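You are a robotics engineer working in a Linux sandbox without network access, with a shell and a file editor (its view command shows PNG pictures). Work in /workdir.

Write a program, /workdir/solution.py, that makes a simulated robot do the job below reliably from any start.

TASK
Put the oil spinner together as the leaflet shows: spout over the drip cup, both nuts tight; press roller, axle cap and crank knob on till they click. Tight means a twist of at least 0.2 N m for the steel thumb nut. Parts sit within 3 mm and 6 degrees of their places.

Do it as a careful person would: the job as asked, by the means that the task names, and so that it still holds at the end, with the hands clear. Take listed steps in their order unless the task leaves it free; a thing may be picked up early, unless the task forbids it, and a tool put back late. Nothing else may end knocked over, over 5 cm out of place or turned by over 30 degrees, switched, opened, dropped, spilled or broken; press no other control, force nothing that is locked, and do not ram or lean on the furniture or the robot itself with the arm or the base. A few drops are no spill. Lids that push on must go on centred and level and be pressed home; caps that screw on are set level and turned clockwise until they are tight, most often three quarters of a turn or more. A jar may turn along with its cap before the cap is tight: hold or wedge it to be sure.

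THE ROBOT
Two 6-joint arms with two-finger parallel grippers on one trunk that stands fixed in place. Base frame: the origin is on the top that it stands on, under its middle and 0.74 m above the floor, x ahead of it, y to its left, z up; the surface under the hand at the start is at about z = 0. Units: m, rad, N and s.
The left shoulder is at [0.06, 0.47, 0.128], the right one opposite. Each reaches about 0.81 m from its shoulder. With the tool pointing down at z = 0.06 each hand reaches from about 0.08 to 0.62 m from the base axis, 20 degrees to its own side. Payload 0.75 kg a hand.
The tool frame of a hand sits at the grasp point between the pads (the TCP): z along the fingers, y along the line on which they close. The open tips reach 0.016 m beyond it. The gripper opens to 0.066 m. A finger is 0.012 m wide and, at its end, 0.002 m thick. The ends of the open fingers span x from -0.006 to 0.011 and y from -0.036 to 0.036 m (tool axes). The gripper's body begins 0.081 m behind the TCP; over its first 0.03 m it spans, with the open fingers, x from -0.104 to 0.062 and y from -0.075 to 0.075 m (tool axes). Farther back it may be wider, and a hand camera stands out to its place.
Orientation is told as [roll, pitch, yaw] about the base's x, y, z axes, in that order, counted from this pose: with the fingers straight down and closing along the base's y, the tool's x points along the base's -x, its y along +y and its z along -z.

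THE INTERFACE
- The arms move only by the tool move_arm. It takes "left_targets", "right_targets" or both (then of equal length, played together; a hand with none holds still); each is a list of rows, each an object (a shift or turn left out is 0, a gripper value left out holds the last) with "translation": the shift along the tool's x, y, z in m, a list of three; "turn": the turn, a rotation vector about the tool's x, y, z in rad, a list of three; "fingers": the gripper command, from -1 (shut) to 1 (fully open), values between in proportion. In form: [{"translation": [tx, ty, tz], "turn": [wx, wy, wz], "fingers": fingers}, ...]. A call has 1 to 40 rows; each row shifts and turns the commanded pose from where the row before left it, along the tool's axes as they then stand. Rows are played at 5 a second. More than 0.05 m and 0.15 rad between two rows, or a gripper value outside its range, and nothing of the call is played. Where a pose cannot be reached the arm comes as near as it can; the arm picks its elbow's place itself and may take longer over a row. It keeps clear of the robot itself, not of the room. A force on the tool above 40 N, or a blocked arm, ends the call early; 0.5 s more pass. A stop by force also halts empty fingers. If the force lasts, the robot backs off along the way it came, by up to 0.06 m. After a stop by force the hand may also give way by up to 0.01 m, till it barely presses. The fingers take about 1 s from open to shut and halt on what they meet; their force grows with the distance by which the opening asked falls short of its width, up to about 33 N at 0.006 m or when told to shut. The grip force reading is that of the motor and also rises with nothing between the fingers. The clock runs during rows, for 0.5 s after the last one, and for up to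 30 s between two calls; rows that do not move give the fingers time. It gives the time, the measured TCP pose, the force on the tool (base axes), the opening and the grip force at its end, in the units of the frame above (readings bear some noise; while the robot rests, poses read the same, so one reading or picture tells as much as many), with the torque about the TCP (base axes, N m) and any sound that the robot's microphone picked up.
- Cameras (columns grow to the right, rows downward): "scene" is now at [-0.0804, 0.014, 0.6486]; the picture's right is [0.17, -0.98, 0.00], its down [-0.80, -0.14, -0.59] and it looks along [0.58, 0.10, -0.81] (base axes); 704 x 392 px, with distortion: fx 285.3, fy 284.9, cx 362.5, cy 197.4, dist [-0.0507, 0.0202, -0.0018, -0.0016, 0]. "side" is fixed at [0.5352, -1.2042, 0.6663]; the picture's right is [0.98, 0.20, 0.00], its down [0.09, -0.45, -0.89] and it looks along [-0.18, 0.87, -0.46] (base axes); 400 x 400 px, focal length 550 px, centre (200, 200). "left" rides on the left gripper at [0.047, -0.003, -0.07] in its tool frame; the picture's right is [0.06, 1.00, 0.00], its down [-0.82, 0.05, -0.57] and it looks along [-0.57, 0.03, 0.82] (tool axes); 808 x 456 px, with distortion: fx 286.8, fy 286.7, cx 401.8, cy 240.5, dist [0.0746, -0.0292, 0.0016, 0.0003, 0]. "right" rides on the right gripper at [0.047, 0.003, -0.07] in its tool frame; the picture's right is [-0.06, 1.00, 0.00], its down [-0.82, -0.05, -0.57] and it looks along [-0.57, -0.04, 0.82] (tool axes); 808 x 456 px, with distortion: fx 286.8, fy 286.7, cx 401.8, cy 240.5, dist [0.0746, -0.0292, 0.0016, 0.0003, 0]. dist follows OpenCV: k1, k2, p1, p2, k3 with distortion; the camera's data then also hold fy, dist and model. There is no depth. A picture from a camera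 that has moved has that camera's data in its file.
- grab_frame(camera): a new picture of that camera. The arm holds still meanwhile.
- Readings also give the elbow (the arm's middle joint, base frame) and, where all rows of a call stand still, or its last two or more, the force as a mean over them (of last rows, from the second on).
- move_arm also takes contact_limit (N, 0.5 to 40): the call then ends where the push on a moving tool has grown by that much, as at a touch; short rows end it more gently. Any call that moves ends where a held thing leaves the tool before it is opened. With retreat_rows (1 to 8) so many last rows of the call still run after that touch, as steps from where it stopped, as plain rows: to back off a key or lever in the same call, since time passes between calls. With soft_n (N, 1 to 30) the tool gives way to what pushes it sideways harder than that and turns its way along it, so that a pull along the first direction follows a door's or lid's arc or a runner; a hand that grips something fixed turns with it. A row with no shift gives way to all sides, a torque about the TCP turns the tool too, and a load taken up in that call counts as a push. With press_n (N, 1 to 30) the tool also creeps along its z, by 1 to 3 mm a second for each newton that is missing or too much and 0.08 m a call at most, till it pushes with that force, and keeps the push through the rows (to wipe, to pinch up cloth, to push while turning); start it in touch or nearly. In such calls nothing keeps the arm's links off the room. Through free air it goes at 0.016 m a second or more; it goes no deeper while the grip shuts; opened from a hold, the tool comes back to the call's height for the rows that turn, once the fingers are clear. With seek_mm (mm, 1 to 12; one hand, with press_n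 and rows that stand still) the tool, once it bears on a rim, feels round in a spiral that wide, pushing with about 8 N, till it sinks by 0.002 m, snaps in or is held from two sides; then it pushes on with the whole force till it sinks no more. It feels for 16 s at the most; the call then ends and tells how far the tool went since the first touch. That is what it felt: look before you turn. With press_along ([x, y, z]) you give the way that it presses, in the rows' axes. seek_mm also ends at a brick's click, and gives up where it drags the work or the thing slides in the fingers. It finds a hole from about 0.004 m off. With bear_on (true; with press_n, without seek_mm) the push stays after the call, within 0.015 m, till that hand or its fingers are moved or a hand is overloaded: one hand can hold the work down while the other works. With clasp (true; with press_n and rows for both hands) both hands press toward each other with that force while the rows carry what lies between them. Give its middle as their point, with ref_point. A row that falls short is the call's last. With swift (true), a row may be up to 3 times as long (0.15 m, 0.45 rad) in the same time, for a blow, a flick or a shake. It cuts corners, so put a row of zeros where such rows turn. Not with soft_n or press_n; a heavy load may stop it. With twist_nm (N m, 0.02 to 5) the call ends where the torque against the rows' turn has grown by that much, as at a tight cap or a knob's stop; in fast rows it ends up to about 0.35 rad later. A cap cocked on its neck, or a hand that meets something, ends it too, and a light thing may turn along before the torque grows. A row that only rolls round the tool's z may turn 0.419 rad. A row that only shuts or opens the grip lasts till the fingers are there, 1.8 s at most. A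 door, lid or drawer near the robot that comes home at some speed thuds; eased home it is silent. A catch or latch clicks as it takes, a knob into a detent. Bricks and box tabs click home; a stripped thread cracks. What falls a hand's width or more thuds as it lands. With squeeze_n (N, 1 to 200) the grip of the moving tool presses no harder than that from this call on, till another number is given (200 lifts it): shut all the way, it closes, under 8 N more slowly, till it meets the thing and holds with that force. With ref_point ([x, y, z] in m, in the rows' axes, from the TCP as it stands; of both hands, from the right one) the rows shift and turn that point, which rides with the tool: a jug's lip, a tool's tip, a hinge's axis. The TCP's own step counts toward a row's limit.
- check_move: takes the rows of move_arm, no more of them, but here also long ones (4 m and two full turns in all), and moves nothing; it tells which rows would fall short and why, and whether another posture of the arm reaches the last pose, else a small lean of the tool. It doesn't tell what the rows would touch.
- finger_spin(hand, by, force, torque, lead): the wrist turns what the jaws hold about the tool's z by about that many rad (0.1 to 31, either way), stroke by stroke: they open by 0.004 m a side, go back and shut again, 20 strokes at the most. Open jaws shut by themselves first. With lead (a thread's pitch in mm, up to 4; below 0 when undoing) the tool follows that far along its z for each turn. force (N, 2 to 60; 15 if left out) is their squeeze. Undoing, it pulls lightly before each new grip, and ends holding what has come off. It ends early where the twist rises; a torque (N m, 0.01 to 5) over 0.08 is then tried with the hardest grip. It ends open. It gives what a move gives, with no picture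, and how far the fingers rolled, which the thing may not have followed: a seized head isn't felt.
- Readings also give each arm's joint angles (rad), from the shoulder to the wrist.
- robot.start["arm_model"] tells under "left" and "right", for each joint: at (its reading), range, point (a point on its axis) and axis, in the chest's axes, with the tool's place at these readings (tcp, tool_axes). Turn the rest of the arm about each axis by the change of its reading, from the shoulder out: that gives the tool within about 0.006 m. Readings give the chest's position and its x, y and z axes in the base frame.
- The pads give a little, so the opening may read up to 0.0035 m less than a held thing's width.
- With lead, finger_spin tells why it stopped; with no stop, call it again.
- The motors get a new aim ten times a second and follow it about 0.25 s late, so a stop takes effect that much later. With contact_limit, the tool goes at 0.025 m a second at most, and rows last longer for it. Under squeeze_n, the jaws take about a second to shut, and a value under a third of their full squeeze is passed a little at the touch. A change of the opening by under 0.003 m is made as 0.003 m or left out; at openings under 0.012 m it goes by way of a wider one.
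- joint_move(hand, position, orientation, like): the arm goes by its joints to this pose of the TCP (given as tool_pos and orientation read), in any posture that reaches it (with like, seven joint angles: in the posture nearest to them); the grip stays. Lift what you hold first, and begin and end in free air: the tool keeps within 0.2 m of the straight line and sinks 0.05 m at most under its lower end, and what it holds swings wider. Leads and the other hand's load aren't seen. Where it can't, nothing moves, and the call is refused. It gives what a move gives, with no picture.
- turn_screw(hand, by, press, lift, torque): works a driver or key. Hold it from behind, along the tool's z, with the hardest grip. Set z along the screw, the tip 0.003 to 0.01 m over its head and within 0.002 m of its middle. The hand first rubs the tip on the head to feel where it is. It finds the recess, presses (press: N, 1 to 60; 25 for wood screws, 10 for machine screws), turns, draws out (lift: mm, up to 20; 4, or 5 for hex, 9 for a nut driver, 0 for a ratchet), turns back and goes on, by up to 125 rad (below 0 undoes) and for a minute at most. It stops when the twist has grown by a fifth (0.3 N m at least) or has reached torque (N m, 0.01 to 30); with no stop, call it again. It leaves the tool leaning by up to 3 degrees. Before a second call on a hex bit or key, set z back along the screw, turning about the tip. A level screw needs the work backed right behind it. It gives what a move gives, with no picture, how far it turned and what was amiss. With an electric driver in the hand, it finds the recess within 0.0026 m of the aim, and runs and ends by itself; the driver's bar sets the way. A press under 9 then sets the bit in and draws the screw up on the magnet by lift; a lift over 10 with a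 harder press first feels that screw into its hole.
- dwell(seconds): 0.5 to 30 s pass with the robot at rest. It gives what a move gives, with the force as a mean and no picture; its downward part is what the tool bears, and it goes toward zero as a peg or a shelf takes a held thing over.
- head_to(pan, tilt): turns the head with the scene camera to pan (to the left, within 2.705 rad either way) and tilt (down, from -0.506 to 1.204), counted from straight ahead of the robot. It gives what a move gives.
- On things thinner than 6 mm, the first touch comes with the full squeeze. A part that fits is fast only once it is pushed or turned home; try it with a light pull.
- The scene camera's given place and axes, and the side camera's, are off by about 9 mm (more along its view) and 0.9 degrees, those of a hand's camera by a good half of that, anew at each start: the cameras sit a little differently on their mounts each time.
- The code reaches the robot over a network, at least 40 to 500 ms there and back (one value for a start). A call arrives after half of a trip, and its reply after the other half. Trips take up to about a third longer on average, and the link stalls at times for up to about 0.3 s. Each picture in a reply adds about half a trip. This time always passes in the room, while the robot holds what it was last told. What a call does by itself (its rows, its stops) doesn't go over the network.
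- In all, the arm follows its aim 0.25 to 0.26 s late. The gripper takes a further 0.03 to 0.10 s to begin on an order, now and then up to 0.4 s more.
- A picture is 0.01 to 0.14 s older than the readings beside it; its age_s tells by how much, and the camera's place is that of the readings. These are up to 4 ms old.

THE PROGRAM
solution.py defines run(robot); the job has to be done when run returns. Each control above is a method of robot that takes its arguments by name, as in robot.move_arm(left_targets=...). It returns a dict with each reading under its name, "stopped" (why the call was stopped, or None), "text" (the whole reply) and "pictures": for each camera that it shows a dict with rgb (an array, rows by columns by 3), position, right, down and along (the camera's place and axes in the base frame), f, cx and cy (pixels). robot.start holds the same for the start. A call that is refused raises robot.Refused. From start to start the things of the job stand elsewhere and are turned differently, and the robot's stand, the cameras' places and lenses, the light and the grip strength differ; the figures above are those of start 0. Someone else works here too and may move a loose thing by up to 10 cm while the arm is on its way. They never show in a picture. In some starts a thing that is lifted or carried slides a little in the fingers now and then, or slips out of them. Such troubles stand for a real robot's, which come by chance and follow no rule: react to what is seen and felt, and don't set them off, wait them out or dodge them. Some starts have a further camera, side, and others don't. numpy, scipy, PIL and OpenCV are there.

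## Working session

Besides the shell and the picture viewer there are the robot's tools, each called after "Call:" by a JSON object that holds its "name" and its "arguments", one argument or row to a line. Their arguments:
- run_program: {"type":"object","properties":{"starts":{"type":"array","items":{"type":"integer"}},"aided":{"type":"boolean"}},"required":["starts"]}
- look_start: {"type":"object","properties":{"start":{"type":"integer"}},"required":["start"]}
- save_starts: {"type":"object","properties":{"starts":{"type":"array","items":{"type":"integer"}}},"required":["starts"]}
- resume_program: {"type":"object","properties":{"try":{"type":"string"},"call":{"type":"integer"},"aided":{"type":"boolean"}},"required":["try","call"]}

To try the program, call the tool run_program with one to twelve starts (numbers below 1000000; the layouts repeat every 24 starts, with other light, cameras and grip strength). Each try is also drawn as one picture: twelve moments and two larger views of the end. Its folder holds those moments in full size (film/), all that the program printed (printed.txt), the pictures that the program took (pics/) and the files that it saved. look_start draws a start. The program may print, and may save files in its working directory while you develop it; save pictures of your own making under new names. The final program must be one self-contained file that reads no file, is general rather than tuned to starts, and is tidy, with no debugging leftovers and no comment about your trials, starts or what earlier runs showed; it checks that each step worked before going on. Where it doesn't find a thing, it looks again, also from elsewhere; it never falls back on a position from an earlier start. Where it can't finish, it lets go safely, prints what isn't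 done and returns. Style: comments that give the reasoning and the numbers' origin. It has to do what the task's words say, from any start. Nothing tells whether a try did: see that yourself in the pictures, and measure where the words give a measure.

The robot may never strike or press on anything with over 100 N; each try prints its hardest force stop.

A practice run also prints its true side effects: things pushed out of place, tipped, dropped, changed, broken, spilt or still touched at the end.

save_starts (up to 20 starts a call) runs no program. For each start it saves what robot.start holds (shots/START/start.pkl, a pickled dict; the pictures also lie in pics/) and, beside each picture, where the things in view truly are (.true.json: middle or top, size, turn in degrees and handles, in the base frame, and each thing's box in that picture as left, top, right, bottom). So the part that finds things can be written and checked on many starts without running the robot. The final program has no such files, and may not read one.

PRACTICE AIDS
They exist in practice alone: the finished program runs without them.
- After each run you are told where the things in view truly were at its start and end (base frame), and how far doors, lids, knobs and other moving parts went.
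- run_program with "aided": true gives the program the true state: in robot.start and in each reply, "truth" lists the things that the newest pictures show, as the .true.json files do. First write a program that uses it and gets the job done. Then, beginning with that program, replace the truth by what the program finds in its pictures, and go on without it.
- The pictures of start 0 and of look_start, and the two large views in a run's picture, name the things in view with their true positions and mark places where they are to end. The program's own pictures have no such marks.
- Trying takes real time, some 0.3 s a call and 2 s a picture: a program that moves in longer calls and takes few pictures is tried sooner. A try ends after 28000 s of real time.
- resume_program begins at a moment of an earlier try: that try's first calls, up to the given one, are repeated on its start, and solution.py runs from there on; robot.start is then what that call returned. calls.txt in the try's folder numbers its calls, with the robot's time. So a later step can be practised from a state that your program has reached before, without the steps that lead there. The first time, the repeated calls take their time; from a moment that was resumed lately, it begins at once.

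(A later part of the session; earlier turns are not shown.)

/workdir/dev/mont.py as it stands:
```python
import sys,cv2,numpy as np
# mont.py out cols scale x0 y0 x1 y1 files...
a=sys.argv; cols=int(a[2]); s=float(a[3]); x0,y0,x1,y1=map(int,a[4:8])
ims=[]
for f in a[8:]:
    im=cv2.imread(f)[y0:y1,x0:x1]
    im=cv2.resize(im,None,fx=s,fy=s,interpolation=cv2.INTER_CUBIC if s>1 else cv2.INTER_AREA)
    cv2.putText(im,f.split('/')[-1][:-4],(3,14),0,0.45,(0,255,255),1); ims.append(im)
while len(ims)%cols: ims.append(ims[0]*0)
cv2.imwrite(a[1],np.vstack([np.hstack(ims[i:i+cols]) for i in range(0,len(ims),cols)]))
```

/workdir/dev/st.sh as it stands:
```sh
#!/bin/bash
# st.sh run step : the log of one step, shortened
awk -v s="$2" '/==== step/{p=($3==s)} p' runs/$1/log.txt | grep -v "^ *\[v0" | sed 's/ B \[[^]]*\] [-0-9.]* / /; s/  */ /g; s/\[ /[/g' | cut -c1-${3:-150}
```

```bash
cd /workdir; cat src/c_vision.py src/d_find.py
```

```text
# ---------------------------------------------------------------- pictures

# The outline of a finger as the hand's camera sees it (tool frame, mm, y outwards from the pad), fitted to
# pictures at several openings: its far edge, its tip and its near edge.
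FINGER_EDGES = np.array([[(-3.6, 0.5, 9.3), (-21.2, 5.4, -38.8)],
                         [(9.3, 0.0, 14.8), (3.3, 0.0, 14.75)],
                         [(15.3, 17.7, -21.3), (7.6, 0.5, 17.4)]])

# Brightness and two colour differences.
OPPONENTS = np.float32([[1 / 3, 1, 0.5], [1 / 3, -1, 0.5], [1 / 3, 0, -1]])


def finger_edges(opening, side):
    return (FINGER_EDGES + [0, opening / MM / 2, 0]) * [1, side, 1]


class View:
    """One picture. pose is the camera's frame in the room; a hand's camera also has a mount and fingers in view."""

    def __init__(self, picture, opening=None):
        self.rgb = cv2.GaussianBlur(picture["rgb"].astype(np.float32), (0, 0), 0.7)
        self.tones = np.sqrt(self.rgb + 10) @ OPPONENTS    # the root evens out the grain of dark and light places
        self.size = np.array(self.rgb.shape[1::-1])
        self.focal = np.array([picture["f"], picture.get("fy", picture["f"])])
        self.centre = np.array([picture["cx"], picture["cy"]])
        self.distortion = picture.get("dist", np.zeros(5))
        axes = Rotation.from_matrix(np.column_stack([picture["right"], picture["down"], picture["along"]]))
        self.read = self.pose = frame(axes.as_matrix(), picture["position"])
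        self.opening, self.mount = opening, None

    @cached_property
    def tint(self):
        """Logs of brightness, of red to green and of blue to green, counted from those of the bare table."""
        logs = np.log(self.rgb + 4) @ np.float32([[1 / 3, 1, 0], [1 / 3, -1, -1], [1 / 3, 0, 1]])
        points = apply(inv(self.pose), np.column_stack(grid(span(0.03, 0.6, 0.01), span(-0.55, 0.6, 0.01), [0])))
        samples = np.vstack([self.sample(logs, self.project(points[self.shows(points)])), (np.log(120), 0, 0)])
        return logs - np.median(samples[length(samples[:, 1:]) < 0.28], axis=0).astype(np.float32)    # it is grey

    def project(self, points):
        """Pixels of points in the camera's frame."""
        depth = np.maximum(points[..., Z], MM)
        x, y = np.clip(points[..., X] / depth, -2.2, 2.2), np.clip(points[..., Y] / depth, -1.4, 1.4)
        k1, k2, p1, p2, k3 = self.distortion
        r2 = np.minimum(x * x + y * y, 3.2)    # beyond the picture's corners the polynomial would fold back
        gain = 1 + r2 * (k1 + r2 * (k2 + r2 * k3))
        return self.centre + self.focal * np.stack([x * gain + 2 * p1 * x * y + p2 * (r2 + 2 * x * x),
                                                    y * gain + p1 * (r2 + 2 * y * y) + 2 * p2 * x * y], -1)

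    def shows(self, points):
        """Which points (camera's frame) lie within the picture and not behind the fingers."""
        pixels = self.project(points)
        seen = (points[..., Z] > 0.02) & (pixels > 5).all(-1) & (pixels < self.size - 6).all(-1)
        if self.mount is not None:
            rays = unit(points @ self.mount[:3, :3].T)
            for side in (-1, 1):
                edges = finger_edges(self.opening, side) * MM - self.mount[:3, 3]
                normals = unit(np.cross(edges[:, 0], edges[:, 1]))
                normals *= np.sign(normals @ edges[[2, 0, 0], [0, 1, 1]].T).diagonal()[:, None]
                seen &= (rays @ normals.T < -0.012).any(-1)    # 0.012 rad is some three pixels
            # The fingers' roots come into view from the sides as they shut.
            wide = (self.opening / 2 + 7 * MM) / (19 * MM)
            seen &= (rays[..., X] > -0.42 * rays[..., Z]) | (abs(rays[..., Y]) < wide * rays[..., Z])
        return seen

    def sample(self, image, pixels):
        flat = pixels.reshape(-1, 2).astype(np.float32)
        padded = np.resize(flat, (len(flat) // 1024 + 1, 1024, 2))    # remap takes 32767 rows or columns at most
        values = cv2.remap(image, padded, None, cv2.INTER_LINEAR, borderMode=cv2.BORDER_REPLICATE)
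        return values.reshape((-1,) + image.shape[2:])[:len(flat)].reshape(pixels.shape[:-1] + image.shape[2:])

    def density(self, pose):
        """Points per metre of outline that make one every 2.5 pixels."""
        return 0.4 * self.focal[0] / max(length(self.pose[:3, 3] - pose[:3, 3]), 0.08)

    def outline(self, body, pose, others=None):
        """The body's edges that show: points (room), their pixels and the edges' normals in the picture."""
        eye = self.pose[:3, 3]
        points, tangents = body.outline(apply(inv(pose), eye), self.density(pose))
        points, tangents = apply(pose, points), tangents @ pose[:3, :3].T
        seen = self.shows(apply(inv(self.pose), points))
        if others is not None:
            seen[seen] = ~others.hides(eye, points[seen])
        return points[seen], *self.trace(points[seen], tangents[seen])

    def trace(self, points, tangents):
        """The pixels of points on edges (room), and the edges' normals in the picture."""
        pixels, ahead = self.project(apply(inv(self.pose), np.array([points, points + 1e-4 * tangents])))
        return pixels, unit(ahead - pixels)[:, ::-1] * (1, -1)

    def edges_near(self, pixels, normals, reach):
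        """How far along each normal the likeliest edge lies (pixels), and how strong it is (0 to 1)."""
        steps = np.arange(-reach - 1, reach + 1.01, 0.5)
        across = pixels[:, None] + steps[:, None] * normals[:, None]
        along = np.c_[-normals[:, Y], normals[:, X]][:, None]
        profile = sum(self.sample(self.tones, across + k * along) for k in (-1, 0, 1)) / 3
        slope = length(profile[:, 4:] - profile[:, :-4])
        before, here, after, steps = slope[:, :-2], slope[:, 1:-1], slope[:, 2:], steps[3:-3]
        peak = (here > before) & (here >= after) & (here > 0.25)    # the grain stays under 0.25
        merit = peak * np.sqrt(np.minimum(here, 2.5)) * np.exp(-0.5 * (steps / (0.6 * reach)) ** 2)
        best = np.arange(len(pixels)), merit.argmax(1)
        summit = 0.25 * (before - after)[best] / np.minimum((before + after - 2 * here)[best], -1e-6)
        return np.where(peak[best], steps[best[1]] + summit, 0), peak[best] * np.minimum(here[best] / 1.5, 1)

    def has_edge(self, pixels, normals):
        gaps, strengths = self.edges_near(pixels, normals, 2)
        return (abs(gaps) < 0.9) & (strengths > 0)

    def contrast(self, image, pixels, offsets):
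        """How much the image differs between the two sides of each pixel; 1.5 is a clear edge."""
        change = self.sample(image, pixels + offsets) - self.sample(image, pixels - offsets)
        return np.minimum(length(change.reshape(pixels.shape[:-1] + (image[0, 0].size,))), 1.5)

    def best_motion(self, body, pose, motions, others=None, image=None, blur=1.0):
        """The pose after that one of the motions (room) which brings the body's outline onto the most contrast."""
        points, _, normals = self.outline(body, pose, others)
        if len(points) < 6:
            return pose
        keep = slice(None, None, len(points) // 200 + 1)
        points, offset = points[keep], 1.5 * blur * normals[keep]
        image = cv2.GaussianBlur(self.tones if image is None else image, (0, 0), blur)
        merit = [self.contrast(image, self.project(apply(inv(self.pose) @ some, points)), offset).mean(1)
                 for some in np.array_split(motions, len(motions) // 1000 + 1)]
        return motions[np.concatenate(merit).argmax()] @ pose


@dataclass
class Fit:
    pose: np.ndarray
    support: float        # the share of the outline that lies on an edge of the picture
    count: int            # the points of the outline that show
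    weight: np.ndarray    # 6 x 6, how firmly the picture holds the pose (inverse covariance)


def fit(views, body, pose, spread, others=None, reach=6, expected=None, pivot=None):
    """Moves the body until its outline lies on the edges in the pictures.

    spread (three turns in degrees, three shifts in mm, in the pivot's frame) tells how far it may be from the
    expected pose; reach is how many pixels its outline may be off at first.
    """
    expected = pose if expected is None else expected
    pivot = shift(*expected[:3, 3]) if pivot is None else pivot
    prior = np.diag(1 / (np.array(spread) * np.repeat([DEG, MM], 3)) ** 2)
    for reach in [r for r in (12, 9, 6, 4) if r <= reach] + [3, 2, 2]:
        rates, gaps, strengths = [], [], []
        for view in views:
            points, pixels, normals = view.outline(body, pose, others)
            gap, strength = view.edges_near(pixels, normals, reach)
            seen = inv(view.pose)
            pull = np.column_stack([((view.project(apply(seen, points + 1e-5 * axis)) - pixels) * normals).sum(1)
                                    for axis in pivot[:3, :3].T]) / 1e-5
            rates.append(np.c_[np.cross(apply(inv(pivot), points), pull), pull])
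            gaps.append(gap)
            strengths.append(strength)
        rate, gap, strength = np.vstack(rates), np.concatenate(gaps), np.concatenate(strengths)
        if len(gap) < 6:
            return Fit(expected, 0.0, 0, np.zeros((6, 6)))
        strayed, step = step_of(inv(pivot) @ pose @ inv(expected) @ pivot), np.zeros(6)
        for _ in range(5):
            # Points on another edge count for little; neighbours err alike, so each is trusted to a pixel only.
            trust = strength / (1 + ((gap - rate @ step) / (0.17 * reach)) ** 2)
            weight = rate.T @ (trust[:, None] * rate)
            step = np.linalg.solve(weight + prior, rate.T @ (trust * gap) - prior @ strayed)
        pose = pivot @ nudge(step) @ inv(pivot) @ pose
    return Fit(pose, np.mean((abs(gap - rate @ step) < 0.7) & (strength > 0)), len(gap), weight)


# ---------------------------------------------------------------- finding things

# The bounds of each colour's tint (see View.tint), from pictures of the parts in many lights.
COLOURS = {"green": [(-1.2, -0.6, -0.5), (0.3, -0.15, -0.08)], "blue": [(-1.2, -0.6, 0.15), (0.3, -0.1, 0.8)],
           "red": [(-1.2, 0.68, -0.35), (0.3, 1.6, 0.1)], "orange": [(-1.2, 0.33, -1.2), (0.3, 0.75, -0.25)],
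           "tan": [(-0.7, 0.08, -0.5), (0.6, 0.32, -0.14)], "yellow": [(-1.4, 0.05, -3), (0.3, 0.4, -0.5)],
           "black": [(-3, -0.06, -0.06), (-0.55, 0.06, 0.06)], "white": [(0, -0.05, -0.08), (0.9, 0.06, 0.05)],
           "steel": [(-0.65, -0.05, -0.05), (0.4, 0.05, 0.05)]}

# The table is mapped from straight above, at the heights where the parts have their top edges.
CELL = 2 * MM
MAP_X, MAP_Y = np.arange(-0.02, 0.72, CELL), np.arange(-0.62, 0.68, CELL)
MAP_LEVELS = np.array([12, 26, 42, 80]) * MM
CONVINCING = 0.3    # the merit from which a thing counts as seen
FALL_RANGE = 0.13   # how far from under the hand a fallen part is looked for in every pose
LENIENT = 3.5       # how much more the colour of a thing that is expected may differ: shadows and reflections


@dataclass(eq=False)
class Thing:
    part: Part
    pose: np.ndarray         # in the room while it is loose, in the tool's frame while held, else in the base's
    merit: float = 1.0       # how well the pictures bear it out, from 0 to 1
    oriented: bool = True    # false until its mark has been seen

    @property
    def middle(self):
        return apply(self.pose, (0, 0, self.part.height / 2))

    @property
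    def lean(self):
        return round(lean_of(self.pose) / LYING) * LYING

    @property
    def askew(self):
        """Whether it leans on something, so that its lean is only roughly known."""
        return abs(lean_of(self.pose) - self.lean) > 1.5 * DEG

    @property
    def bottom(self):
        return apply(self.pose, self.part.body.cloud)[:, Z].min()


def likeness(tint, colour, slack=1.0):
    low, high = np.float32(COLOURS[colour])
    beyond = np.maximum(np.maximum(low - tint, tint - high), 0)
    return np.exp(-((beyond / np.float32([0.15, 0.05, 0.05]) / slack) ** 2).sum(-1))


class Map:
    """The views' tints, projected onto one level and blended; near and steep views count most."""

    def __init__(self, views, level, screen=None):
        points = np.column_stack(grid(MAP_X[::4], MAP_Y[::4], [level]))
        fine = np.stack(np.meshgrid(np.arange(len(MAP_Y)) / 4, np.arange(len(MAP_X)) / 4), -1).astype(np.float32)
        total, weights = 0, 1e-3
        for view in views:
            eye, local = view.pose[:3, 3], apply(inv(view.pose), points)
            weight = view.shows(local) * ((eye[Z] - level) / length(local) ** 2) ** 3
            if screen:
                weight[weight > 0] *= ~screen.hides(eye, points[weight > 0])
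            coarse = np.c_[view.project(local), weight].reshape(len(MAP_X[::4]), -1, 3).astype(np.float32)
            coarse[..., 2] = cv2.erode(coarse[..., 2], np.ones((3, 3)))
            coarse = cv2.remap(coarse, fine, None, cv2.INTER_LINEAR, borderMode=cv2.BORDER_REPLICATE)
            total = total + coarse[..., 2:] * cv2.remap(view.tint, coarse[..., :2].copy(), None, cv2.INTER_LINEAR)
            weights = weights + coarse[..., 2:]
        self.tint = total / weights

    @cached_property
    def edges(self):
        """The products of the slopes, scaled so that a clear edge gives 1 across itself and 0 along itself."""
        x, y = np.gradient(self.tint, axis=(0, 1))
        products = np.array([(x * x).sum(-1), 2 * (x * y).sum(-1), (y * y).sum(-1)])
        return products / (products[0] + products[2] + 0.04 ** 2)

    @staticmethod
    def mean_over(image, points, weights=1.0):
        """For each cell, the mean of the image over the points laid out round that cell."""
        cells = np.round(points[:, :2] / CELL).astype(int)
        half = abs(cells).max()
        kernel = np.zeros((2 * half + 1, 2 * half + 1), np.float32)
        np.add.at(kernel, tuple((cells + half).T), weights / len(points))
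        return cv2.filter2D(image, -1, kernel, borderType=cv2.BORDER_CONSTANT)

    def filled(self, face, colour, poses):
        """For each cell, how much of the face has the colour in the best of the poses, and which pose that is."""
        coloured = likeness(self.tint, colour)
        scores = [self.mean_over(coloured, apply(pose, face)) for pose in poses]
        return np.max(scores, 0), np.argmax(scores, 0)

    def outlined(self, body):
        """For each cell, how much of the upright body's outline lies along edges."""
        points, tangents = body.outline(np.array([0, 0, 9.0]), 2 / CELL)
        x, y, _ = tangents.T
        return sum(self.mean_over(image, points, weights) for image, weights in zip(self.edges, (y * y, -x * y, x * x)))


def peaks(scores, count):
    """The highest cells that lie 20 mm apart, if they come near the best: their indices and their shifts."""
    scores = cv2.GaussianBlur(scores, (0, 0), 1)
    scores = scores * (scores >= cv2.dilate(scores, np.ones((21, 21))))
    cells = [np.unravel_index(k, scores.shape) for k in np.argsort(-scores, None)[:count]]
    return [(cell, shift(MAP_X[cell[0]], MAP_Y[cell[1]])) for cell in cells if scores[cell] > max(0.6 * scores.max(), 0.1)]


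def nearest_views(views, point, count):
    """The views that show the point largest and from most nearly above."""
    views = [view for view in views if view.shows(apply(inv(view.pose), [point]))[0]]
    return sorted(views, key=lambda view: length(view.pose[:3, 3] - point) ** 2 / (view.pose[Z, 3] - point[Z]))[:count]


def merit_of(view, part, found, others, slack):
    """How far a fit is borne out by edges and colour, from 0 to 1; it is less where little of the part shows."""
    eye, face = view.pose[:3, 3], apply(found.pose, part.face)
    face = apply(inv(view.pose), face[~others.joined([(part.body, found.pose)]).hides(eye, face)])
    colours = likeness(view.sample(view.tint, view.project(face[view.shows(face)])), part.colour, slack)
    whole = len(part.body.outline(apply(inv(found.pose), eye), view.density(found.pose))[0])
    return found.support * colours.sum() / (len(colours) + 1) * min(found.count / min(0.6 * whole, 60), 1)


def weigh(view, thing, others, doubt, slack=LENIENT):
    """The thing as one view shows it, when its place on the table is known to within doubt (mm)."""
    part = thing.part
    has_heading = part is BAR or thing.lean == LYING
    yaws = span(-1, 1, 0.34) * (4 if part is BAR else 12) * DEG if has_heading else [0]
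    x, y, yaw = grid(*[span(-doubt, doubt, doubt / 6) * MM] * 2, yaws)
    pose = view.best_motion(part.body, thing.pose, about(thing.middle, shift(x, y) @ spin(Z, yaw)), others)
    spread = (2, 2, 2, 4, 4, 1.5) if thing.askew else (0.01, 0.01, 5 if has_heading else 0.01, 4, 4, 0.2)
    found = fit([view], part.body, pose, spread, others, reach=4)
    return Thing(part, found.pose, merit_of(view, part, found, others, slack), thing.oriented)


def mark_outlines(thing, mark, turns, eye, density, others):
    """What the eye would see of the thing's mark after each of the turns: points, tangents, the turn's number."""
    part, found = thing.part, []
    for number, pose in enumerate(thing.pose @ turns):
        points, tangents = mark.outline(apply(inv(pose), eye), density)
        found.append(np.c_[apply(pose, points), tangents @ pose[:3, :3].T, np.full(len(points), number)])
    found = np.vstack(found)
    found = found[~others.joined([(part.body, thing.pose)]).hides(eye, found[:, :3])]
    return found[:, :3], found[:, 3:6], found[:, 6].astype(int)


def orient(thing, views, others):
    """Turns the thing so that its mark lies where the views show it. Gives the turns that are still open.

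    Each view votes for a turn where the mark would lie on edges, and against it where it would lie on none.
    """
    part, votes, sights = thing.part, [np.zeros(len(thing.part.turns))], [None]
    for view in views:
        seen = weigh(view, thing, others, 3)
        if seen.merit > CONVINCING:
            density = view.density(seen.pose)
            points, tangents, numbers = mark_outlines(seen, part.mark, part.turns, view.pose[:3, 3], density, others)
            shown = view.shows(apply(inv(view.pose), points))
            pixels, normals = view.trace(points[shown], tangents[shown])
            contrast = view.contrast(view.tones, pixels, 1.5 * normals)
            whole = len(part.mark.outline(np.array([0, 0, -1.0]), density)[0])
            votes.append(np.bincount(numbers[shown], contrast - 0.7, len(part.turns)) / whole)
            sights.append((view, seen))
    scores = np.sum(votes, 0)
    best = scores.argmax()
    turns = inv(part.turns[best]) @ part.turns
    rivals = (length(step_of(turns)[:, :3]) > 25 * DEG) & (scores > scores[best] - 0.25)
    thing.pose, thing.oriented = thing.pose @ part.turns[best], not rivals.any()
    note("orient", part.name, np.array(votes)[1:, best], scores[length(step_of(turns)[:, :3]) > 25 * DEG].max())
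    clearest = sights[np.array(votes)[:, best].argmax()]
    if thing.oriented and clearest and part.turns is ANY_YAW:
        view, seen = clearest
        thing.pose = fit([view], part.body, seen.pose @ part.turns[best], (0.01, 0.01, 2, 1, 1, 0.5), others, reach=3).pose
    return np.vstack([EYE[None], turns[rivals]])


def overlap(one, other):
    """Whether two things would be in the same place."""
    plans = [cKDTree(apply(thing.pose, thing.part.body.cloud)[:, :2]) for thing in (one, other)]
    return min(plans[0].query(other.middle[:2])[0], plans[1].query(one.middle[:2])[0]) < 9 * MM


def find(parts, views, known, screen, tumbled=False):
    """Things for as many of the parts as the views show, apart from the known bodies (body, pose).

    Colour and outline on the map propose places; fitting the part to the best views of each decides.
    """
    maps, others, proposals = {}, Body().joined(known), []
    taken = cKDTree(np.vstack([apply(pose, body.cloud) for body, pose in known]))
    free = taken.query(np.column_stack(grid(MAP_X[::2], MAP_Y[::2], [0.012])), distance_upper_bound=8 * MM)[0] > 1
    free = cv2.resize(free.reshape(len(MAP_X[::2]), -1).astype(np.float32), (len(MAP_Y), len(MAP_X)))
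    for part in dict.fromkeys(parts):
        for lean in part.rests[:2 if tumbled else 1]:
            yaws = np.arange(0, 180, 7.5 if part is BAR else 20) if part is BAR or lean == LYING else np.zeros(1)
            poses = spin(Z, yaws * DEG) @ part.resting(lean)
            level = abs(MAP_LEVELS - apply(poses[0], part.face)[:, Z].max() + 3 * MM).argmin()
            if level not in maps:
                maps[level] = Map(views, MAP_LEVELS[level], screen)
            scores, which = maps[level].filled(part.face, part.colour, poses)
            if len(poses) == 1:
                scores *= maps[level].outlined(part.body)
            for cell, place in peaks(scores * free, 5):
                thing = Thing(part, place @ poses[which[cell]], oriented=part.mark is None)
                seen = sorted((weigh(view, thing, others, 7, 1) for view in nearest_views(views, thing.middle, 3)),
                              key=lambda thing: -thing.merit)
                if seen:
                    seen[0].merit = np.mean([thing.merit for thing in seen[:2]])
                    proposals.append(seen[0])
    found, wanted = [], list(parts)
    for thing in sorted(proposals, key=lambda thing: -thing.merit):
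        if thing.merit > CONVINCING and thing.part in wanted and not any(overlap(thing, other) for other in found):
            wanted.remove(thing.part)
            found.append(thing)
    return found


def rests_near(part, known, near):
    """The ways in which a fallen part could rest on the known bodies: turns about its centre, and places for each.

    At each place and turn it is lowered till it touches; it would stay where no slight turn lets it sink further.
    """
    cell, step = (3 * MM, 15 * DEG) if part.radius < 20 * MM else (6 * MM, 11.25 * DEG)
    count, margin = int(FALL_RANGE / cell), int(length(part.body.cloud - part.centre).max() / cell) + 1
    points = np.vstack([apply(pose, body.surface(0.7 * cell)) for body, pose in known])
    cells = np.round((points - near)[:, :2] / cell).astype(int)
    inside = (abs(cells) <= count + margin).all(1)
    ground = np.zeros((2 * (count + margin) + 1,) * 2, np.float32)
    np.maximum.at(ground, tuple(cells[inside].T + count + margin), points[inside, Z])
    shifted = sliding_window_view(ground, (2 * count + 1,) * 2)
    x, y = grid(*[np.arange(-count, count + 1) * cell] * 2)
    # Upside down, the other parts look the same or cannot be taken.
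    leans = np.array([spin(Z, way) @ spin(Y, lean) @ spin(Z, -way)
                      for lean in span(0, UPTURNED if part in (CUP, NUT) else LYING, step)
                      for way in np.linspace(0, 2 * np.pi, int(2 * np.pi * np.sin(lean) / step) + 1, endpoint=False)])
    alike = leans[:, :3, Z] @ leans[:, :3, Z].T > np.cos(1.5 * step)
    for yaw in np.arange(0, 180, 7.5 if part is BAR else 180) * DEG:
        turns, heights = leans @ spin(Z, yaw) @ shift(*-part.centre), []
        for cloud in apply(turns, part.body.cloud).astype(np.float32):
            under = shifted[tuple(np.round(cloud[:, :2] / cell).astype(int).T + margin)]
            heights.append((under - cloud[:, Z, None, None]).max(0).ravel())
        heights = np.array(heights)
        for turn, height, neighbours in zip(turns, heights, alike):
            stays = height < heights[neighbours].min(0) + 0.3 * MM
            if stays.any():
                yield turn, np.c_[near[X] + x, near[Y] + y, height][stays]


def rate_rests(part, views, rests):
    """The poses of the rests, sorted by the contrast along their outline and the colour within it."""
    blur, rated = 1.2 if part.radius < 20 * MM else 2.5, []
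    images = [(cv2.GaussianBlur(view.tones, (0, 0), blur), likeness(view.tint, part.colour, 2)) for view in views]
    for turn, places in rests:
        typical, poses, scores = shift(*places.mean(0)) @ turn, shift(*places.T) @ turn, []
        for view, (tones, colour) in zip(views, images):
            eye, face = apply(inv(typical), view.pose[:3, 3]), part.face[::len(part.face) // 40 + 1]
            points, tangents = (some[::len(some) // 40 + 1] for some in part.body.outline(eye, view.density(typical)))
            normals = view.trace(apply(typical, points), tangents @ turn[:3, :3].T)[1]
            outline, inside = (view.project(apply(inv(view.pose) @ poses, some))
                               for some in (points, face[~part.body.hides(eye, face)]))
            coloured = view.sample(colour, inside).sum(1) / (inside.shape[1] + 1)
            scores.append(coloured * view.contrast(tones, outline, 1.5 * blur * normals).mean(1))
        scores = np.sort(scores, 0)[-3:].mean(0)    # it may be hidden in the other views
        rated += [(scores[k], poses[k]) for k in np.argsort(-scores)[:8]]
    return [pose for _, pose in sorted(rated, key=lambda rest: -rest[0])]


def find_fallen(part, views, known, near):
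    """The part, in whatever pose it has come to rest near a point, or None."""
    others, tried, found = Body().joined(known), [], []

    def fitted(pose, spread, bonus=0.0):
        pose = fit(views, part.body, pose, spread, others, reach=9, pivot=shift(*apply(pose, part.centre))).pose
        merits = [merit_of(view, part, fit([view], part.body, pose, (0.3, 0.3, 0.3, 1, 1, 1), others, reach=3), others, 2)
                  for view in views]
        note("      rest", np.mean(sorted(merits)[-3:]) + bonus, apply(pose, (0, 0, part.height / 2)) / MM, lean_of(pose) / DEG, bonus, np.array(merits))
        return Thing(part, pose, np.mean(sorted(merits)[-3:]) + bonus, part.mark is None)

    for pose in rate_rests(part, views, rests_near(part, known, near)):
        face = apply(pose, part.face)
        if len(tried) < 20 and all(tree.query(face)[0].max() > 3 * MM + part.radius / 12 for tree in tried):
            tried.append(cKDTree(face))
            found.append(fitted(pose, (8, 8, 8, 5, 5, 5)))
            if not Thing(part, pose).askew:    # the likelier rest, whose lean and height are known exactly
                found.append(fitted(pose, (0.01, 0.01, 8, 5, 5, 0.3), 0.08))
    best = max(found, key=lambda thing: thing.merit)
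    return best if best.merit > CONVINCING + 0.1 else None


def find_base(view, body):
    """The best fit of the base, with what is fitted to it, to a green plate in the view."""
    poses, plate = spin(Z, np.arange(0, 360, 10) * DEG), Body(BASE.shapes[0][0]).surface(6 * MM)
    scores, which = Map([view], 12 * MM).filled(plate, "green", poses)
    x, y, yaw = grid(*[span(-18, 18, 3) * MM] * 2, span(-9, 9, 1.5) * DEG)
    fits = [Fit(EYE, 0.0, 0, EYE)]
    for cell, place in peaks(scores, 2):
        middle = apply(place @ poses[which[cell]], plate.mean(0))
        for turn in HEADINGS[::6]:    # the plate's plan alone hardly tells its sides apart
            pose = about(middle, spin(Z, turn)) @ place @ poses[which[cell]]
            pose = view.best_motion(body, pose, about(middle, shift(x, y) @ spin(Z, yaw)), blur=1.5)
            fits.append(fit([view], body, pose, (0.7, 0.7, 5, 15, 15, 8), reach=6))
    note("base fits", np.array([f.support for f in fits]))
    return max(fits, key=lambda found: found.support)


def find_leaflet(view):
    """The leaflet, which faces the robot: the place of its sheet that is bright inside and has the table before it."""
    x, y = grid(span(0.3, 0.66, 0.004), span(-0.3, 0.3, 0.006))
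    along, across = grid(span(4, 304, 20) * MM, span(-204, 204, 34) * MM)
    inside = apply(LEAFLET.shapes[0][1], np.c_[along, across, 0 * along])
    border = inside[(along < 5 * MM) | ((abs(across) > 200 * MM) & (along < 0.09))]
    outside = border + np.where(border[:, :1] < 5 * MM, (-10 * MM, 0, -8 * MM), np.sign(border * (0, 1, 0)) * 14 * MM)
    light = [view.sample(view.tint[..., 0], view.project(apply(inv(view.pose) @ shift(x, y), points))) for points in (border, outside)]
    best = np.clip(light[0] - light[1], -0.3, 0.3).mean(1).argmax()
    return shift(x[best], y[best])
```

```bash
cd /workdir; dev/st.sh 028_start1 7 170 | head -70; echo ......; dev/st.sh 028_start1 8 170 | head -90
```

```text
==== step 7 call 238 time 441.60 cpu 58.42
chain bridge bar 1.52 [('right', np.int64(41))]
move bridge bar right True 8.00
measure bridge bar 0.82 [0.12 0.48 -0.13]
measure bridge bar 0.85 [-0.13 -0.1 -0.18]
gripped bridge bar 35.60 32.50
 T [388. 283. 21.] tilt 0 yaw 169.00 [0.0, 0.041] inhand err [1.26 0.77 0.83]
grip bridge bar 0.91 235 [-0. 0.12 -0.09 -0.45 0.02 0.22] free 0.92 [-0.07 -0.05 0.02 -0.12 0.02 0.2 ]
 T [-1. 1. 211.] tilt 0 yaw 0.00 [0.19, 0.232] inhand err [0.24 1.23 -0.24]
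slip? bridge bar 0.91 0.27 [0.05 0.1 0.01 -0.05 -0. 0.14] 35.60 votes 235 0 0 0
base 0.36 28 [-0.03 0.02 -0.04 0. ] 0.09
 off [-0.16 -0.36 -0.06 0.29 1.44 42.71]
 T [-1. 1. 211.] tilt 0 yaw 0.00 [0.19, 0.232] inhand err [0.24 1.23 -0.24]
spot 0.60 0.60
 T [-1. 0. 194.] tilt 1 yaw 0.00 [0.173, 0.216] inhand err [0.42 1.04 -0.69]
slip? bridge bar 0.90 0.27 [0.01 0.1 0.02 -0.06 -0.01 0.15] 35.60 votes 235 0 0 0
base 0.43 35 [0.09 0.91 -0.01 -0.02] 0.92
 off [-0.23 -0.47 -0.02 0.16 0.2 26.06]
settled 0.52 2.20
in -8.90 [-0.07 0.04 -0.01 -0.14 0.92 15.1 ] [11.4, 21.5, 3.9]
down [0.16 0.55 -0.06 -0.39 0.85 6.9 ] [10.7, 17.2, 4.9]
MISHAP the bridge bar does not go all the way down
 T [392. 93. 97.] tilt 1 yaw -60.00 [0.074, 0.12] inhand err [1.03 0.05 0.82]
slip? bridge bar 0.87 2.25 [0. -1.23 0.04 -0.07 -0.01 0.21] 35.60 votes 235 55 4 47
SLIPPED
measure bridge bar 0.82 [-0.2 -0.18 -0.13]
spot 0.64 0.64
measure bridge bar 0.77 [-0.28 -0.15 -0.05]
orient bridge bar [0.32] -0.79
chain bridge bar 1.76 [('right', np.int64(66))]
move bridge bar right True 15.00
measure bridge bar 0.93 [0.52 0.06 -0.17]
measure bridge bar 0.86 [-0.05 0.16 -0.12]
gripped bridge bar 35.60 33.40
 T [390. 93. 21.] tilt 0 yaw -60.00 [0.0, 0.041] inhand err [1.83 0.26 0.96]
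grip bridge bar 0.91 167 [-0.03 0.02 -0.47 0.12 0.06 0.02] free 0.92 [-0.1 -0. 0.02 0. -0. -0. ]
 T [1. 0. 210.] tilt 0 yaw 0.00 [0.189, 0.231] inhand err [0.1 0.73 -0.72]
slip? bridge bar 0.92 0.28 [-0.11 -0.22 0.02 0.04 -0.01 0.18] 35.60 votes 167 0 0 0
base 0.00 0 [0. 0. 0. 0.] 0.00
 off [-0.15 -0.34 -0.23 1.54 0.6 41.82]
 T [1. 0. 210.] tilt 0 yaw 0.00 [0.189, 0.231] inhand err [0.1 0.73 -0.72]
spot 0.60 0.60
 T [-2. 0. 197.] tilt 0 yaw 0.00 [0.176, 0.218] inhand err [-0.11 1.15 -0.28]
slip? bridge bar 0.90 0.28 [-0.19 -0.22 0.04 0.03 -0.01 0.19] 35.60 votes 167 0 0 0
base 0.00 0 [0. 0. 0. 0.] 0.00
 off [-0.08 -0.23 -0.1 -1. 0.83 28.5 ]
settled 0.51 2.28
in -11.61 [-0.06 -0.17 -0.2 0.24 0.54 12.39] [12.6, 24.0, 4.3]
down [0.05 -0.17 -0.08 -0.34 0.68 0.29] [12.2, 21.8, 3.7]
 T [-1. 0. 169.] tilt 0 yaw 0.00 [0.148, 0.189] 
base 0.88 8 [-0.21 -0.05 0.82 0.04] 1.23
seated bridge bar 0.83 0.88 121 [-0.03 0.14 -0. -0.31 1.37 -0.33]
......
==== step 8 call 284 time 524.20 cpu 62.30
chain thumb nut 11.44 [('left', np.int64(6)), ('left', np.int64(4))]
move thumb nut left False 15.00
measure thumb nut 0.60 [0.83 2.49 -0.08]
measure thumb nut 0.72 [-0.17 -0.39 -0.21]
gripped thumb nut 24.10 32.90
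 T [-68. 193. 7.] tilt 0 yaw -60.00 [0.0, 0.014] inhand err [0.03 -1.16 0.29]
grip thumb nut 0.97 119 [0.01 0.25 -0.01 0.15 -0.06 0.43] free 0.97 [0.16 0.78 -0.04 0.16 -0.01 -0.26]
 T [-268. 124. 60.] tilt 0 yaw -45.00 [0.053, 0.067] inhand err [0.51 -0.73 -2.35]
 wide 0.65 0.65 [-0.16 0.18 0.05 0.54 0.03 3.55]
slip? thumb nut 0.65 5.87 [-0.06 0.45 0.02 0.73 0.01 3.2 ] 24.10 votes 119 116 1 60
SLIPPED
measure thumb nut 0.59 [0.2 1.21 -0.05]
chain thumb nut 0.68 [('left', np.int64(4))]
move thumb nut left True -0.00
measure thumb nut 0.55 [-0.3 0.02 -0.03]
measure thumb nut 0.63 [0.35 -0.13 -0.16]
gripped thumb nut 24.10 33.00
 T [-269. 124. 7.] tilt 0 yaw -45.00 [0.0, 0.014] inhand err [-0.16 -1.13 0.25]
grip thumb nut 0.72 122 [0.01 0.07 0. 0.17 -0.08 0.2 ] free 0.74 [0.2 0.87 0. 0.12 -0.02 -0.11]
 T [-110. 2. 195.] tilt 0 yaw 84.00 [0.188, 0.202] inhand err [0.5 -2.29 -0.16]
slip? thumb nut 0.82 0.50 [-0.08 1.25 0. -0.22 0.02 0.37] 24.10 votes 120 0 0 0
base 0.91 98 [-0.13 -0.23 -1.72 0.11] 1.98
 off [0.16 -0.16 0.33 -1.34 0.43 22.33]
 T [-110. 2. 195.] tilt 0 yaw 84.00 [0.188, 0.202] inhand err [0.5 -2.29 -0.16]
spot 0.71 0.71
 T [-110. 1. 177.] tilt 0 yaw 83.00 [0.17, 0.184] inhand err [1.04 -1.52 0.08]
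slip? thumb nut 0.82 0.46 [0.22 1.18 -0.01 -0.2 0.01 0.38] 24.10 votes 120 0 0 0
base 0.91 90 [-0.12 -0.53 -1.92 0.1 ] 2.22
 off [-0.17 -0.23 -0.03 -0.52 1.56 4.44]
settled 0.44 1.92
in -0.04 [0.17 0.5 0.02 -0.37 0.57 2.56] [7.5, -13.9, 6.5]
stroke 3.00 5.44 0.02 [0.35, 0.34, 0.07] [-0.5, -0.3, 13.8] [0.15 0.58 -0. 2.46 0.24 2.24] 24.10
stroke 2.38 5.06 -0.00 [-0.22, -0.12, 0.05] [-2.2, 3.6, -8.0] [0.14 -0.23 0. -0.76 -1.22 2.06] 24.10
 regrip 0.30 24.10 [-0.01, 0.04, 0.01]
stroke 5.36 4.21 0.02 [-0.33, -0.14, 0.07] [1.4, 1.9, -0.8] [0.13 0.17 -0. 1.91 -2.06 0.61] 24.10
 regrip 0.39 24.50 [0.33, 0.1, -0.04]
stroke 5.37 3.36 -0.02 [-0.15, 0.01, 0.03] [2.2, 1.3, 0.7] [0.47 0.47 -0. 2.73 -2.81 -1.29] 24.10
 regrip 0.50 24.50 [-0.07, -0.15, 0.0]
stroke 5.37 2.50 -0.02 [-0.08, -0.03, 0.03] [1.6, 0.3, -3.8] [0.42 0.08 -0. 3.7 -3.58 -0.58] 24.10
 regrip 0.21 24.50 [0.0, -0.02, -0.06]
stroke 5.37 1.65 0.00 [-0.35, -0.17, 0.05] [-3.8, 6.1, -4.7] [0.43 -0.45 0. 2.92 -3.53 -0.87] 24.10
 regrip 0.11 24.10 [0.0, -0.25, -0.05]
stroke 5.37 0.79 0.03 [0.01, -0.04, 0.08] [0.2, 0.6, -0.4] [0.55 -0.63 0. 2.11 -3.53 -2.23] 24.10
 regrip 0.38 24.10 [0.31, 0.05, -0.02]
stroke 2.78 0.35 0.01 [-0.01, 0.21, 0.06] [0.9, 1.1, -1.4] [-0.28 0.07 0. 0.52 4.27 -1.39] 24.10
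stroke 0.49 0.27 -0.01 [-0.28, -0.21, 0.04] [-2.9, 5.1, -1.0] [-0.19 0.18 0. 2.45 3.73 -1.39] 24.10
stroke 0.49 0.20 -0.01 [-0.29, -0.31, 0.04] [-3.0, 5.6, -2.0] [-0.08 0.18 0. 3.95 2.25 -1.39] 24.10
stroke 0.49 0.12 -0.04 [-0.24, -0.22, 0.01] [-1.9, 3.6, -0.6] [-0.01 0.09 0. 4.65 0.35 -1.41] 24.10
stroke 0.49 0.04 -0.03 [-0.35, -0.31, 0.02] [-3.2, 6.1, -2.0] [-0.04 0.09 0. 4.25 -1.66 -1.41] 24.10
stroke 0.49 0.00 -0.02 [-0.26, -0.26, 0.03] [-3.0, 5.9, -1.1] [-0.05 0. 0. 3.03 -3.36 -1.38] 24.10
 regrip 0.46 24.10 [-0.29, -0.33, -0.01]
stroke 0.49 0.00 0.01 [0.09, -0.26, 0.06] [0.1, -0.8, -2.2] [-0.29 -0.54 -0. -2.55 -2.55 1.08] 24.10
stroke 0.49 0.00 -0.05 [-0.33, -0.28, 0.0] [-2.7, 4.7, -6.9] [-0.51 -0.29 -0. -3.44 -0.92 1.17] 24.10
stroke 0.49 0.00 0.01 [0.17, -0.15, 0.06] [-0.6, -0.8, 0.3] [-0.65 0.26 0. -3.45 1.08 1.24] 24.10
 >> 360 move_arm stopped in row 5 (left hand): the torque grew by the amount asked
stroke 0.39 0.00 stopped in row 5 (left hand): the torque grew by t -0.30 [-0.15, -0.08, -0.25] [-1.0, 2.3, -1.1] [-0.46 0.53 0. -2.67 2.48 1.32] 24.10
 regrip 0.18 24.10 [0.47, 0.2, -0.04]
 wring 0.03 0.20 [0.42, 0.08, 0.25] [2.9, -8.0, 0.0] [-1.44 2.29 0.66] 24.10
 wring 0.10 0.27 [-0.21, -0.13, 0.32] [-0.2, 0.6, -3.4] [-1.29 2.5 0.54] 24.10
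 wring 0.16 0.33 [0.17, -0.05, 0.38] [2.6, -7.1, 0.2] [-1. 2.84 0.52] 24.10
 T [-111.73 0.06 165. ] tilt 0 yaw 34.00 [0.158, 0.172] 
base 0.60 107 [-0.44 -2.53 -1.56 0.01] 3.50
BASE MOVED 3.50
seated thumb nut 0.12 0.23 152 [-0.08 0.07 0. 0.33 0.19 9.64]
 T [-111.73 0.06 165. ] tilt 0 yaw 34.00 [0.158, 0.172] 
base 0.10 42 [-0.09 0.44 -0.6 0.01] 0.89
seated thumb nut 0.16 0.18 142 [0.06 0.01 -0. -0.29 0.29 3.75]
 T [-111.73 0.06 165. ] tilt 0 yaw 34.00 [0.158, 0.172] 
base 0.17 89 [0.04 0.7 -0.43 0.06] 0.86
seated thumb nut 0.10 0.15 121 [-0.09 0.16 -0. 0.06 -0.19 -0.96]
NOT SEATED
MISHAP the thumb nut does not sit in its place
 T [-111.73 0.06 165. ] tilt 0 yaw 34.00 [0.158, 0.172] 
spot 0.69 0.69
 T [-111.73 0.06 165. ] tilt 0 yaw 34.00 [0.158, 0.172] 
 T [-111.73 0.06 165. ] tilt 0 yaw 34.00 [0.158, 0.172] 
 T [-111.73 0.06 165. ] tilt 0 yaw 34.00 [0.158, 0.172] 
 T [-111.73 0.06 165. ] tilt 0 yaw 34.00 [0.158, 0.172] 
 T [-111.73 0.06 165. ] tilt 0 yaw 34.00 [0.158, 0.172] 
dumped hunt 387
 TRUE steel thumb nut [298. 115. 165.] tilt 0 [0.158, 0.172]
 TRUE steel thumb nut [296. -304. 7.] tilt 0 [0.0, 0.014]
 rest 0.32 [301.03 115.53 166.05] 40.30 0.00 [0.33 0.3 0.27 0.34 0.21]
 rest 0.29 [301.15 115.14 165.94] 43.92 0.00 [0.23 0.23 0.29 0.33 0.2 ]
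 rest 0.51 [300.72 115.29 166.05] 9.18 0.00 [0.37 0.53 0.49 0.5 0.38]
 rest 0.31 [300.32 116.15 171.21] 26.13 0.00 [0.34 0.29 0.31 0.23 0.07]
 rest 0.36 [301.45 115.07 169.36] 172.82 0.00 [0.23 0.29 0.43 0.37 0.2 ]
 rest 0.29 [302.95 113.18 169.43] 131.97 0.00 [0.25 0.33 0.26 0.27 0.11]
 rest 0.25 [300.39 127.06 173.08] 43.80 0.00 [0.1 0.2 0.37 0.18 0.16]
```

```bash
cd /workdir; awk '/==== step/{p=($3==8)} p' runs/028_start1/log.txt | grep -n " T \|\[v0\|BASE\|^base" | sed 's/  */ /g' | cut -c1-170 | sed -n 12,44p; awk '/==== step/{p=($3==8)} p' runs/028_start1/log.txt | grep -v " T \|\[v0\| rest " | sed 's/  */ /g' | cut -c1-150 | sed -n '72,140p'
```

```text
30:base 0.91 98 [-0.13 -0.23 -1.72 0.11] 1.98
31: [v0309_067]
33: T [-110. 2. 195.] tilt 0 yaw 84.00 [0.188, 0.202] B [0.252, 0.002] -90.00 inhand err [ 0.5 -2.29 -0.16]
35: T [-110. 1. 177.] tilt 0 yaw 83.00 [0.17, 0.184] B [0.252, 0.002] -90.00 inhand err [ 1.04 -1.52 0.08]
37:base 0.91 90 [-0.12 -0.53 -1.92 0.1 ] 2.22
38: [v0312_068]
71: T [-111.73 0.06 165. ] tilt 0 yaw 34.00 [0.158, 0.172] B [0.255, 0.004] -91.00 
72:base 0.60 107 [-0.44 -2.53 -1.56 0.01] 3.50
73:BASE MOVED 3.50
75: [v0369_069]
76: T [-111.73 0.06 165. ] tilt 0 yaw 34.00 [0.158, 0.172] B [0.255, 0.004] -91.00 
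77:base 0.10 42 [-0.09 0.44 -0.6 0.01] 0.89
79: [v0371_070]
80: T [-111.73 0.06 165. ] tilt 0 yaw 34.00 [0.158, 0.172] B [0.255, 0.004] -91.00 
81:base 0.17 89 [ 0.04 0.7 -0.43 0.06] 0.86
83: [v0373_071]
86: T [-111.73 0.06 165. ] tilt 0 yaw 34.00 [0.158, 0.172] B [0.255, 0.004] -91.00 
88: T [-111.73 0.06 165. ] tilt 0 yaw 34.00 [0.158, 0.172] B [0.255, 0.004] -91.00 
89: T [-111.73 0.06 165. ] tilt 0 yaw 34.00 [0.158, 0.172] B [0.255, 0.004] -91.00 
90: T [-111.73 0.06 165. ] tilt 0 yaw 34.00 [0.158, 0.172] B [0.255, 0.004] -91.00 
91: T [-111.73 0.06 165. ] tilt 0 yaw 34.00 [0.158, 0.172] B [0.255, 0.004] -91.00 
92: T [-111.73 0.06 165. ] tilt 0 yaw 34.00 [0.158, 0.172] B [0.255, 0.004] -91.00 
121: T [-111.73 0.06 165. ] tilt 0 yaw 34.00 [0.158, 0.172] B [0.255, 0.004] -91.00 
123: [v0390_072]
124: T [-111.73 0.06 165. ] tilt 0 yaw 34.00 [0.158, 0.172] B [0.255, 0.004] -91.00 
126: [v0392_073]
128: T [-111.73 0.06 165. ] tilt 0 yaw 34.00 [0.158, 0.172] B [0.255, 0.004] -91.00 inhand err [-5.19 0.3 -0.33]
130: [v0396_074]
133: T [-112.28 0.97 165. ] tilt 0 yaw 34.00 [0.158, 0.172] B [0.254, 0.016] -89.00 
134:base fits [0. 0.67 0.23 0.22 0.18 0.19 0.21 0.68 0.2 ]
136: T [-112.28 0.97 165. ] tilt 0 yaw 34.00 [0.158, 0.172] B [0.254, 0.016] -89.00 
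137: T [-112.28 0.97 165. ] tilt 0 yaw 34.00 [0.158, 0.172] B [0.254, 0.016] -89.00 
138: T [-112.28 0.97 165. ] tilt 0 yaw 34.00 [0.158, 0.172] B [0.254, 0.016] -89.00 
measure thumb nut 0.46 [-0.17 -0.03 0.08]
measure thumb nut 0.34 [ 0.79 0.28 -0.78]
gripped thumb nut 24.80 33.20
grip thumb nut 0.36 124 [ 0.01 -0.03 -0.01 0.05 -0.06 0.13] free 0.60 [ 1.47 -3.19 -0.15 -0.35 0.01 0.51]
 >> 397 move_arm stopped in row 6 (left hand): the held thing left the tool
MISHAP stopped in row 6 (left hand): the held thing left the tool; the commanded pose is now the measured one
base fits [0. 0.67 0.23 0.22 0.18 0.19 0.21 0.68 0.2 ]
spot 0.37 0.68
dumped hunt 413
 TRUE steel thumb nut [294. 129. 165.] tilt 0 [0.158, 0.172]
 TRUE steel thumb nut [ 296. -304. 7.] tilt 0 [0.0, 0.014]
fallen thumb nut 0.52 [0.3 0.13 0.17] 15.81 True
chain thumb nut 12.19 [('left', np.int64(6)), ('right', np.int64(4))]
move thumb nut left False -0.29
measure thumb nut 0.34 [-0.28 -1.13 -1.03]
measure thumb nut 0.29 [-1.43 -1.23 -0.57]
gripped thumb nut 24.80 33.20
grip thumb nut 0.22 125 [ 0. -0.03 -0.01 0.25 -0.49 -0.05] free 0.76 [ 4.06 -12.31 -0.25 0.97 0.55 0.23]
 >> 422 move_arm stopped in row 4 (left hand): the held thing left the tool
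MISHAP stopped in row 4 (left hand): the held thing left the tool; the commanded pose is now the measured one
spot 0.70 0.70
dumped hunt 438
 TRUE steel thumb nut [295. 128. 165.] tilt 0 [0.158, 0.172]
 TRUE steel thumb nut [ 296. -304. 7.] tilt 0 [0.0, 0.014]
found thumb nut 0.31 [ 0.44 -0.16 0.01] 0.00
chain thumb nut 2.00 [('right', np.int64(4))]
move thumb nut right True -0.00
measure thumb nut 0.20 [ 5.27 -8.23 -0. ]
MISHAP the thumb nut is no longer where it was
spot 0.70 0.70
dumped hunt 474
 TRUE steel thumb nut [295. 128. 165.] tilt 0 [0.158, 0.172]
 TRUE steel thumb nut [ 296. -304. 7.] tilt 0 [0.0, 0.014]
fallen thumb nut 0.55 [ 0.55 -0.03 0.01] 109.91 True
chain thumb nut 0.68 [('right', np.int64(4))]
move thumb nut right True 0.00
measure thumb nut 0.64 [-0.67 0.64 -0.04]
measure thumb nut 0.41 [ 0.12 0.03 -0.11]
gripped thumb nut 24.50 33.10
grip thumb nut 0.65 118 [-0.01 0.08 0. -0.37 0.02 0.35] free 0.90 [-0.56 2.15 0.02 -0.16 0.04 0.39]
slip? thumb nut 0.81 0.31 [ 0.05 -1.18 -0. -0.49 0. 0.81] 24.50 votes 118 0 0 0
base 0.51 68 [-0.22 -0.6 2.25 0.02] 2.74
 off [-0.26 -0.05 -0.35 -2.12 1.22 24.1 ]
spot 0.69 0.69
slip? thumb nut 0.84 0.15 [-0.01 -0.48 -0. -0.24 0.01 0.45] 24.50 votes 118 0 0 0
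base 0.41 78 [-0.17 -0.71 2.01 0.02] 2.45
 off [-0.1 -0.26 -0.35 -1.24 -1. 7.9 ]
settled 0.65 3.06
in 0.11 [-0.46 0.35 -0.01 -0.3 -0.12 2.71] [10.9, 16.2, 6.8]
BLOCKED
slip? thumb nut 0.79 0.29 [-0.01 -1.07 -0. -0.46 0.01 0.79] 24.50 votes 118 0 0 0
base 0.39 74 [-0.13 -0.25 1.49 0.02] 1.76
 off [ 0.02 0.04 -0.02 0.18 -0.28 6.82]
settled 0.40 4.89
in -2.71 [-0.22 0.16 0.1 1.08 0.65 -0.11] [3.7, 3.5, 12.2]
stroke 3.00 5.44 -0.01 [-0.01, 0.06, 0.04] [-6.5, -10.2, 7.5] [-0.27 0.57 0. 3.49 0.13 -0.04] 24.10
stroke 2.31 5.07 -0.01 [-0.17, 0.13, 0.04] [5.4, 8.2, 2.3] [ 0.61 0.02 -0. -1.06 -2.63 -0.21] 24.10
 regrip 0.62 24.10 [0.04, 0.02, 0.04]
stroke 5.29 4.23 0.02 [0.18, -0.22, 0.07] [-1.2, -3.1, -2.8] [-0.72 0.68 0. 0.91 2.17 -1.3 ] 24.10
 regrip 0.39 24.10 [0.18, -0.2, 0.0]
stroke 5.30 3.39 0.01 [0.16, 0.0, 0.06] [-2.7, -4.6, -8.0] [-0.18 -0.34 -0. -2.69 2.1 -1.39] 24.10
 regrip 0.64 24.10 [-0.14, -0.02, 0.01]
stroke 5.29 2.55 0.02 [0.01, 0.01, 0.07] [-0.7, -1.7, -1.0] [-0.03 0.07 0. -1.33 3.33 -0.77] 24.10
 regrip 0.39 24.50 [0.22, -0.2, -0.02]
stroke 5.30 1.70 0.02 [0.21, -0.05, 0.07] [-2.9, -6.0, -3.3] [ 0.23 -1.13 0. -4.12 3.22 -0.55] 24.10
 regrip 0.37 24.10 [0.05, 0.01, 0.03]
stroke 5.31 0.86 -0.02 [0.0, 0.17, 0.03] [-1.7, -2.8, -0.4] [-0.06 -0.85 -0. -2.32 3.18 -1.72] 24.10
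 regrip 0.37 24.10 [0.09, 0.22, 0.06]
stroke 3.21 0.35 0.01 [-0.06, 0.37, 0.05] [1.4, 2.3, 1.0] [ 0.52 1.18 -0.01 -0.89 -4.46 -0.55] 24.10
```

```bash
cd /workdir; python dev/mont.py /tmp/m.jpg 2 0.65 0 0 1212 684 runs/028_start1/v0369_069.jpg runs/028_start1/v0371_070.jpg runs/028_start1/v0373_071.jpg runs/028_start1/v0312_068.jpg
```

```text
(no output)
```

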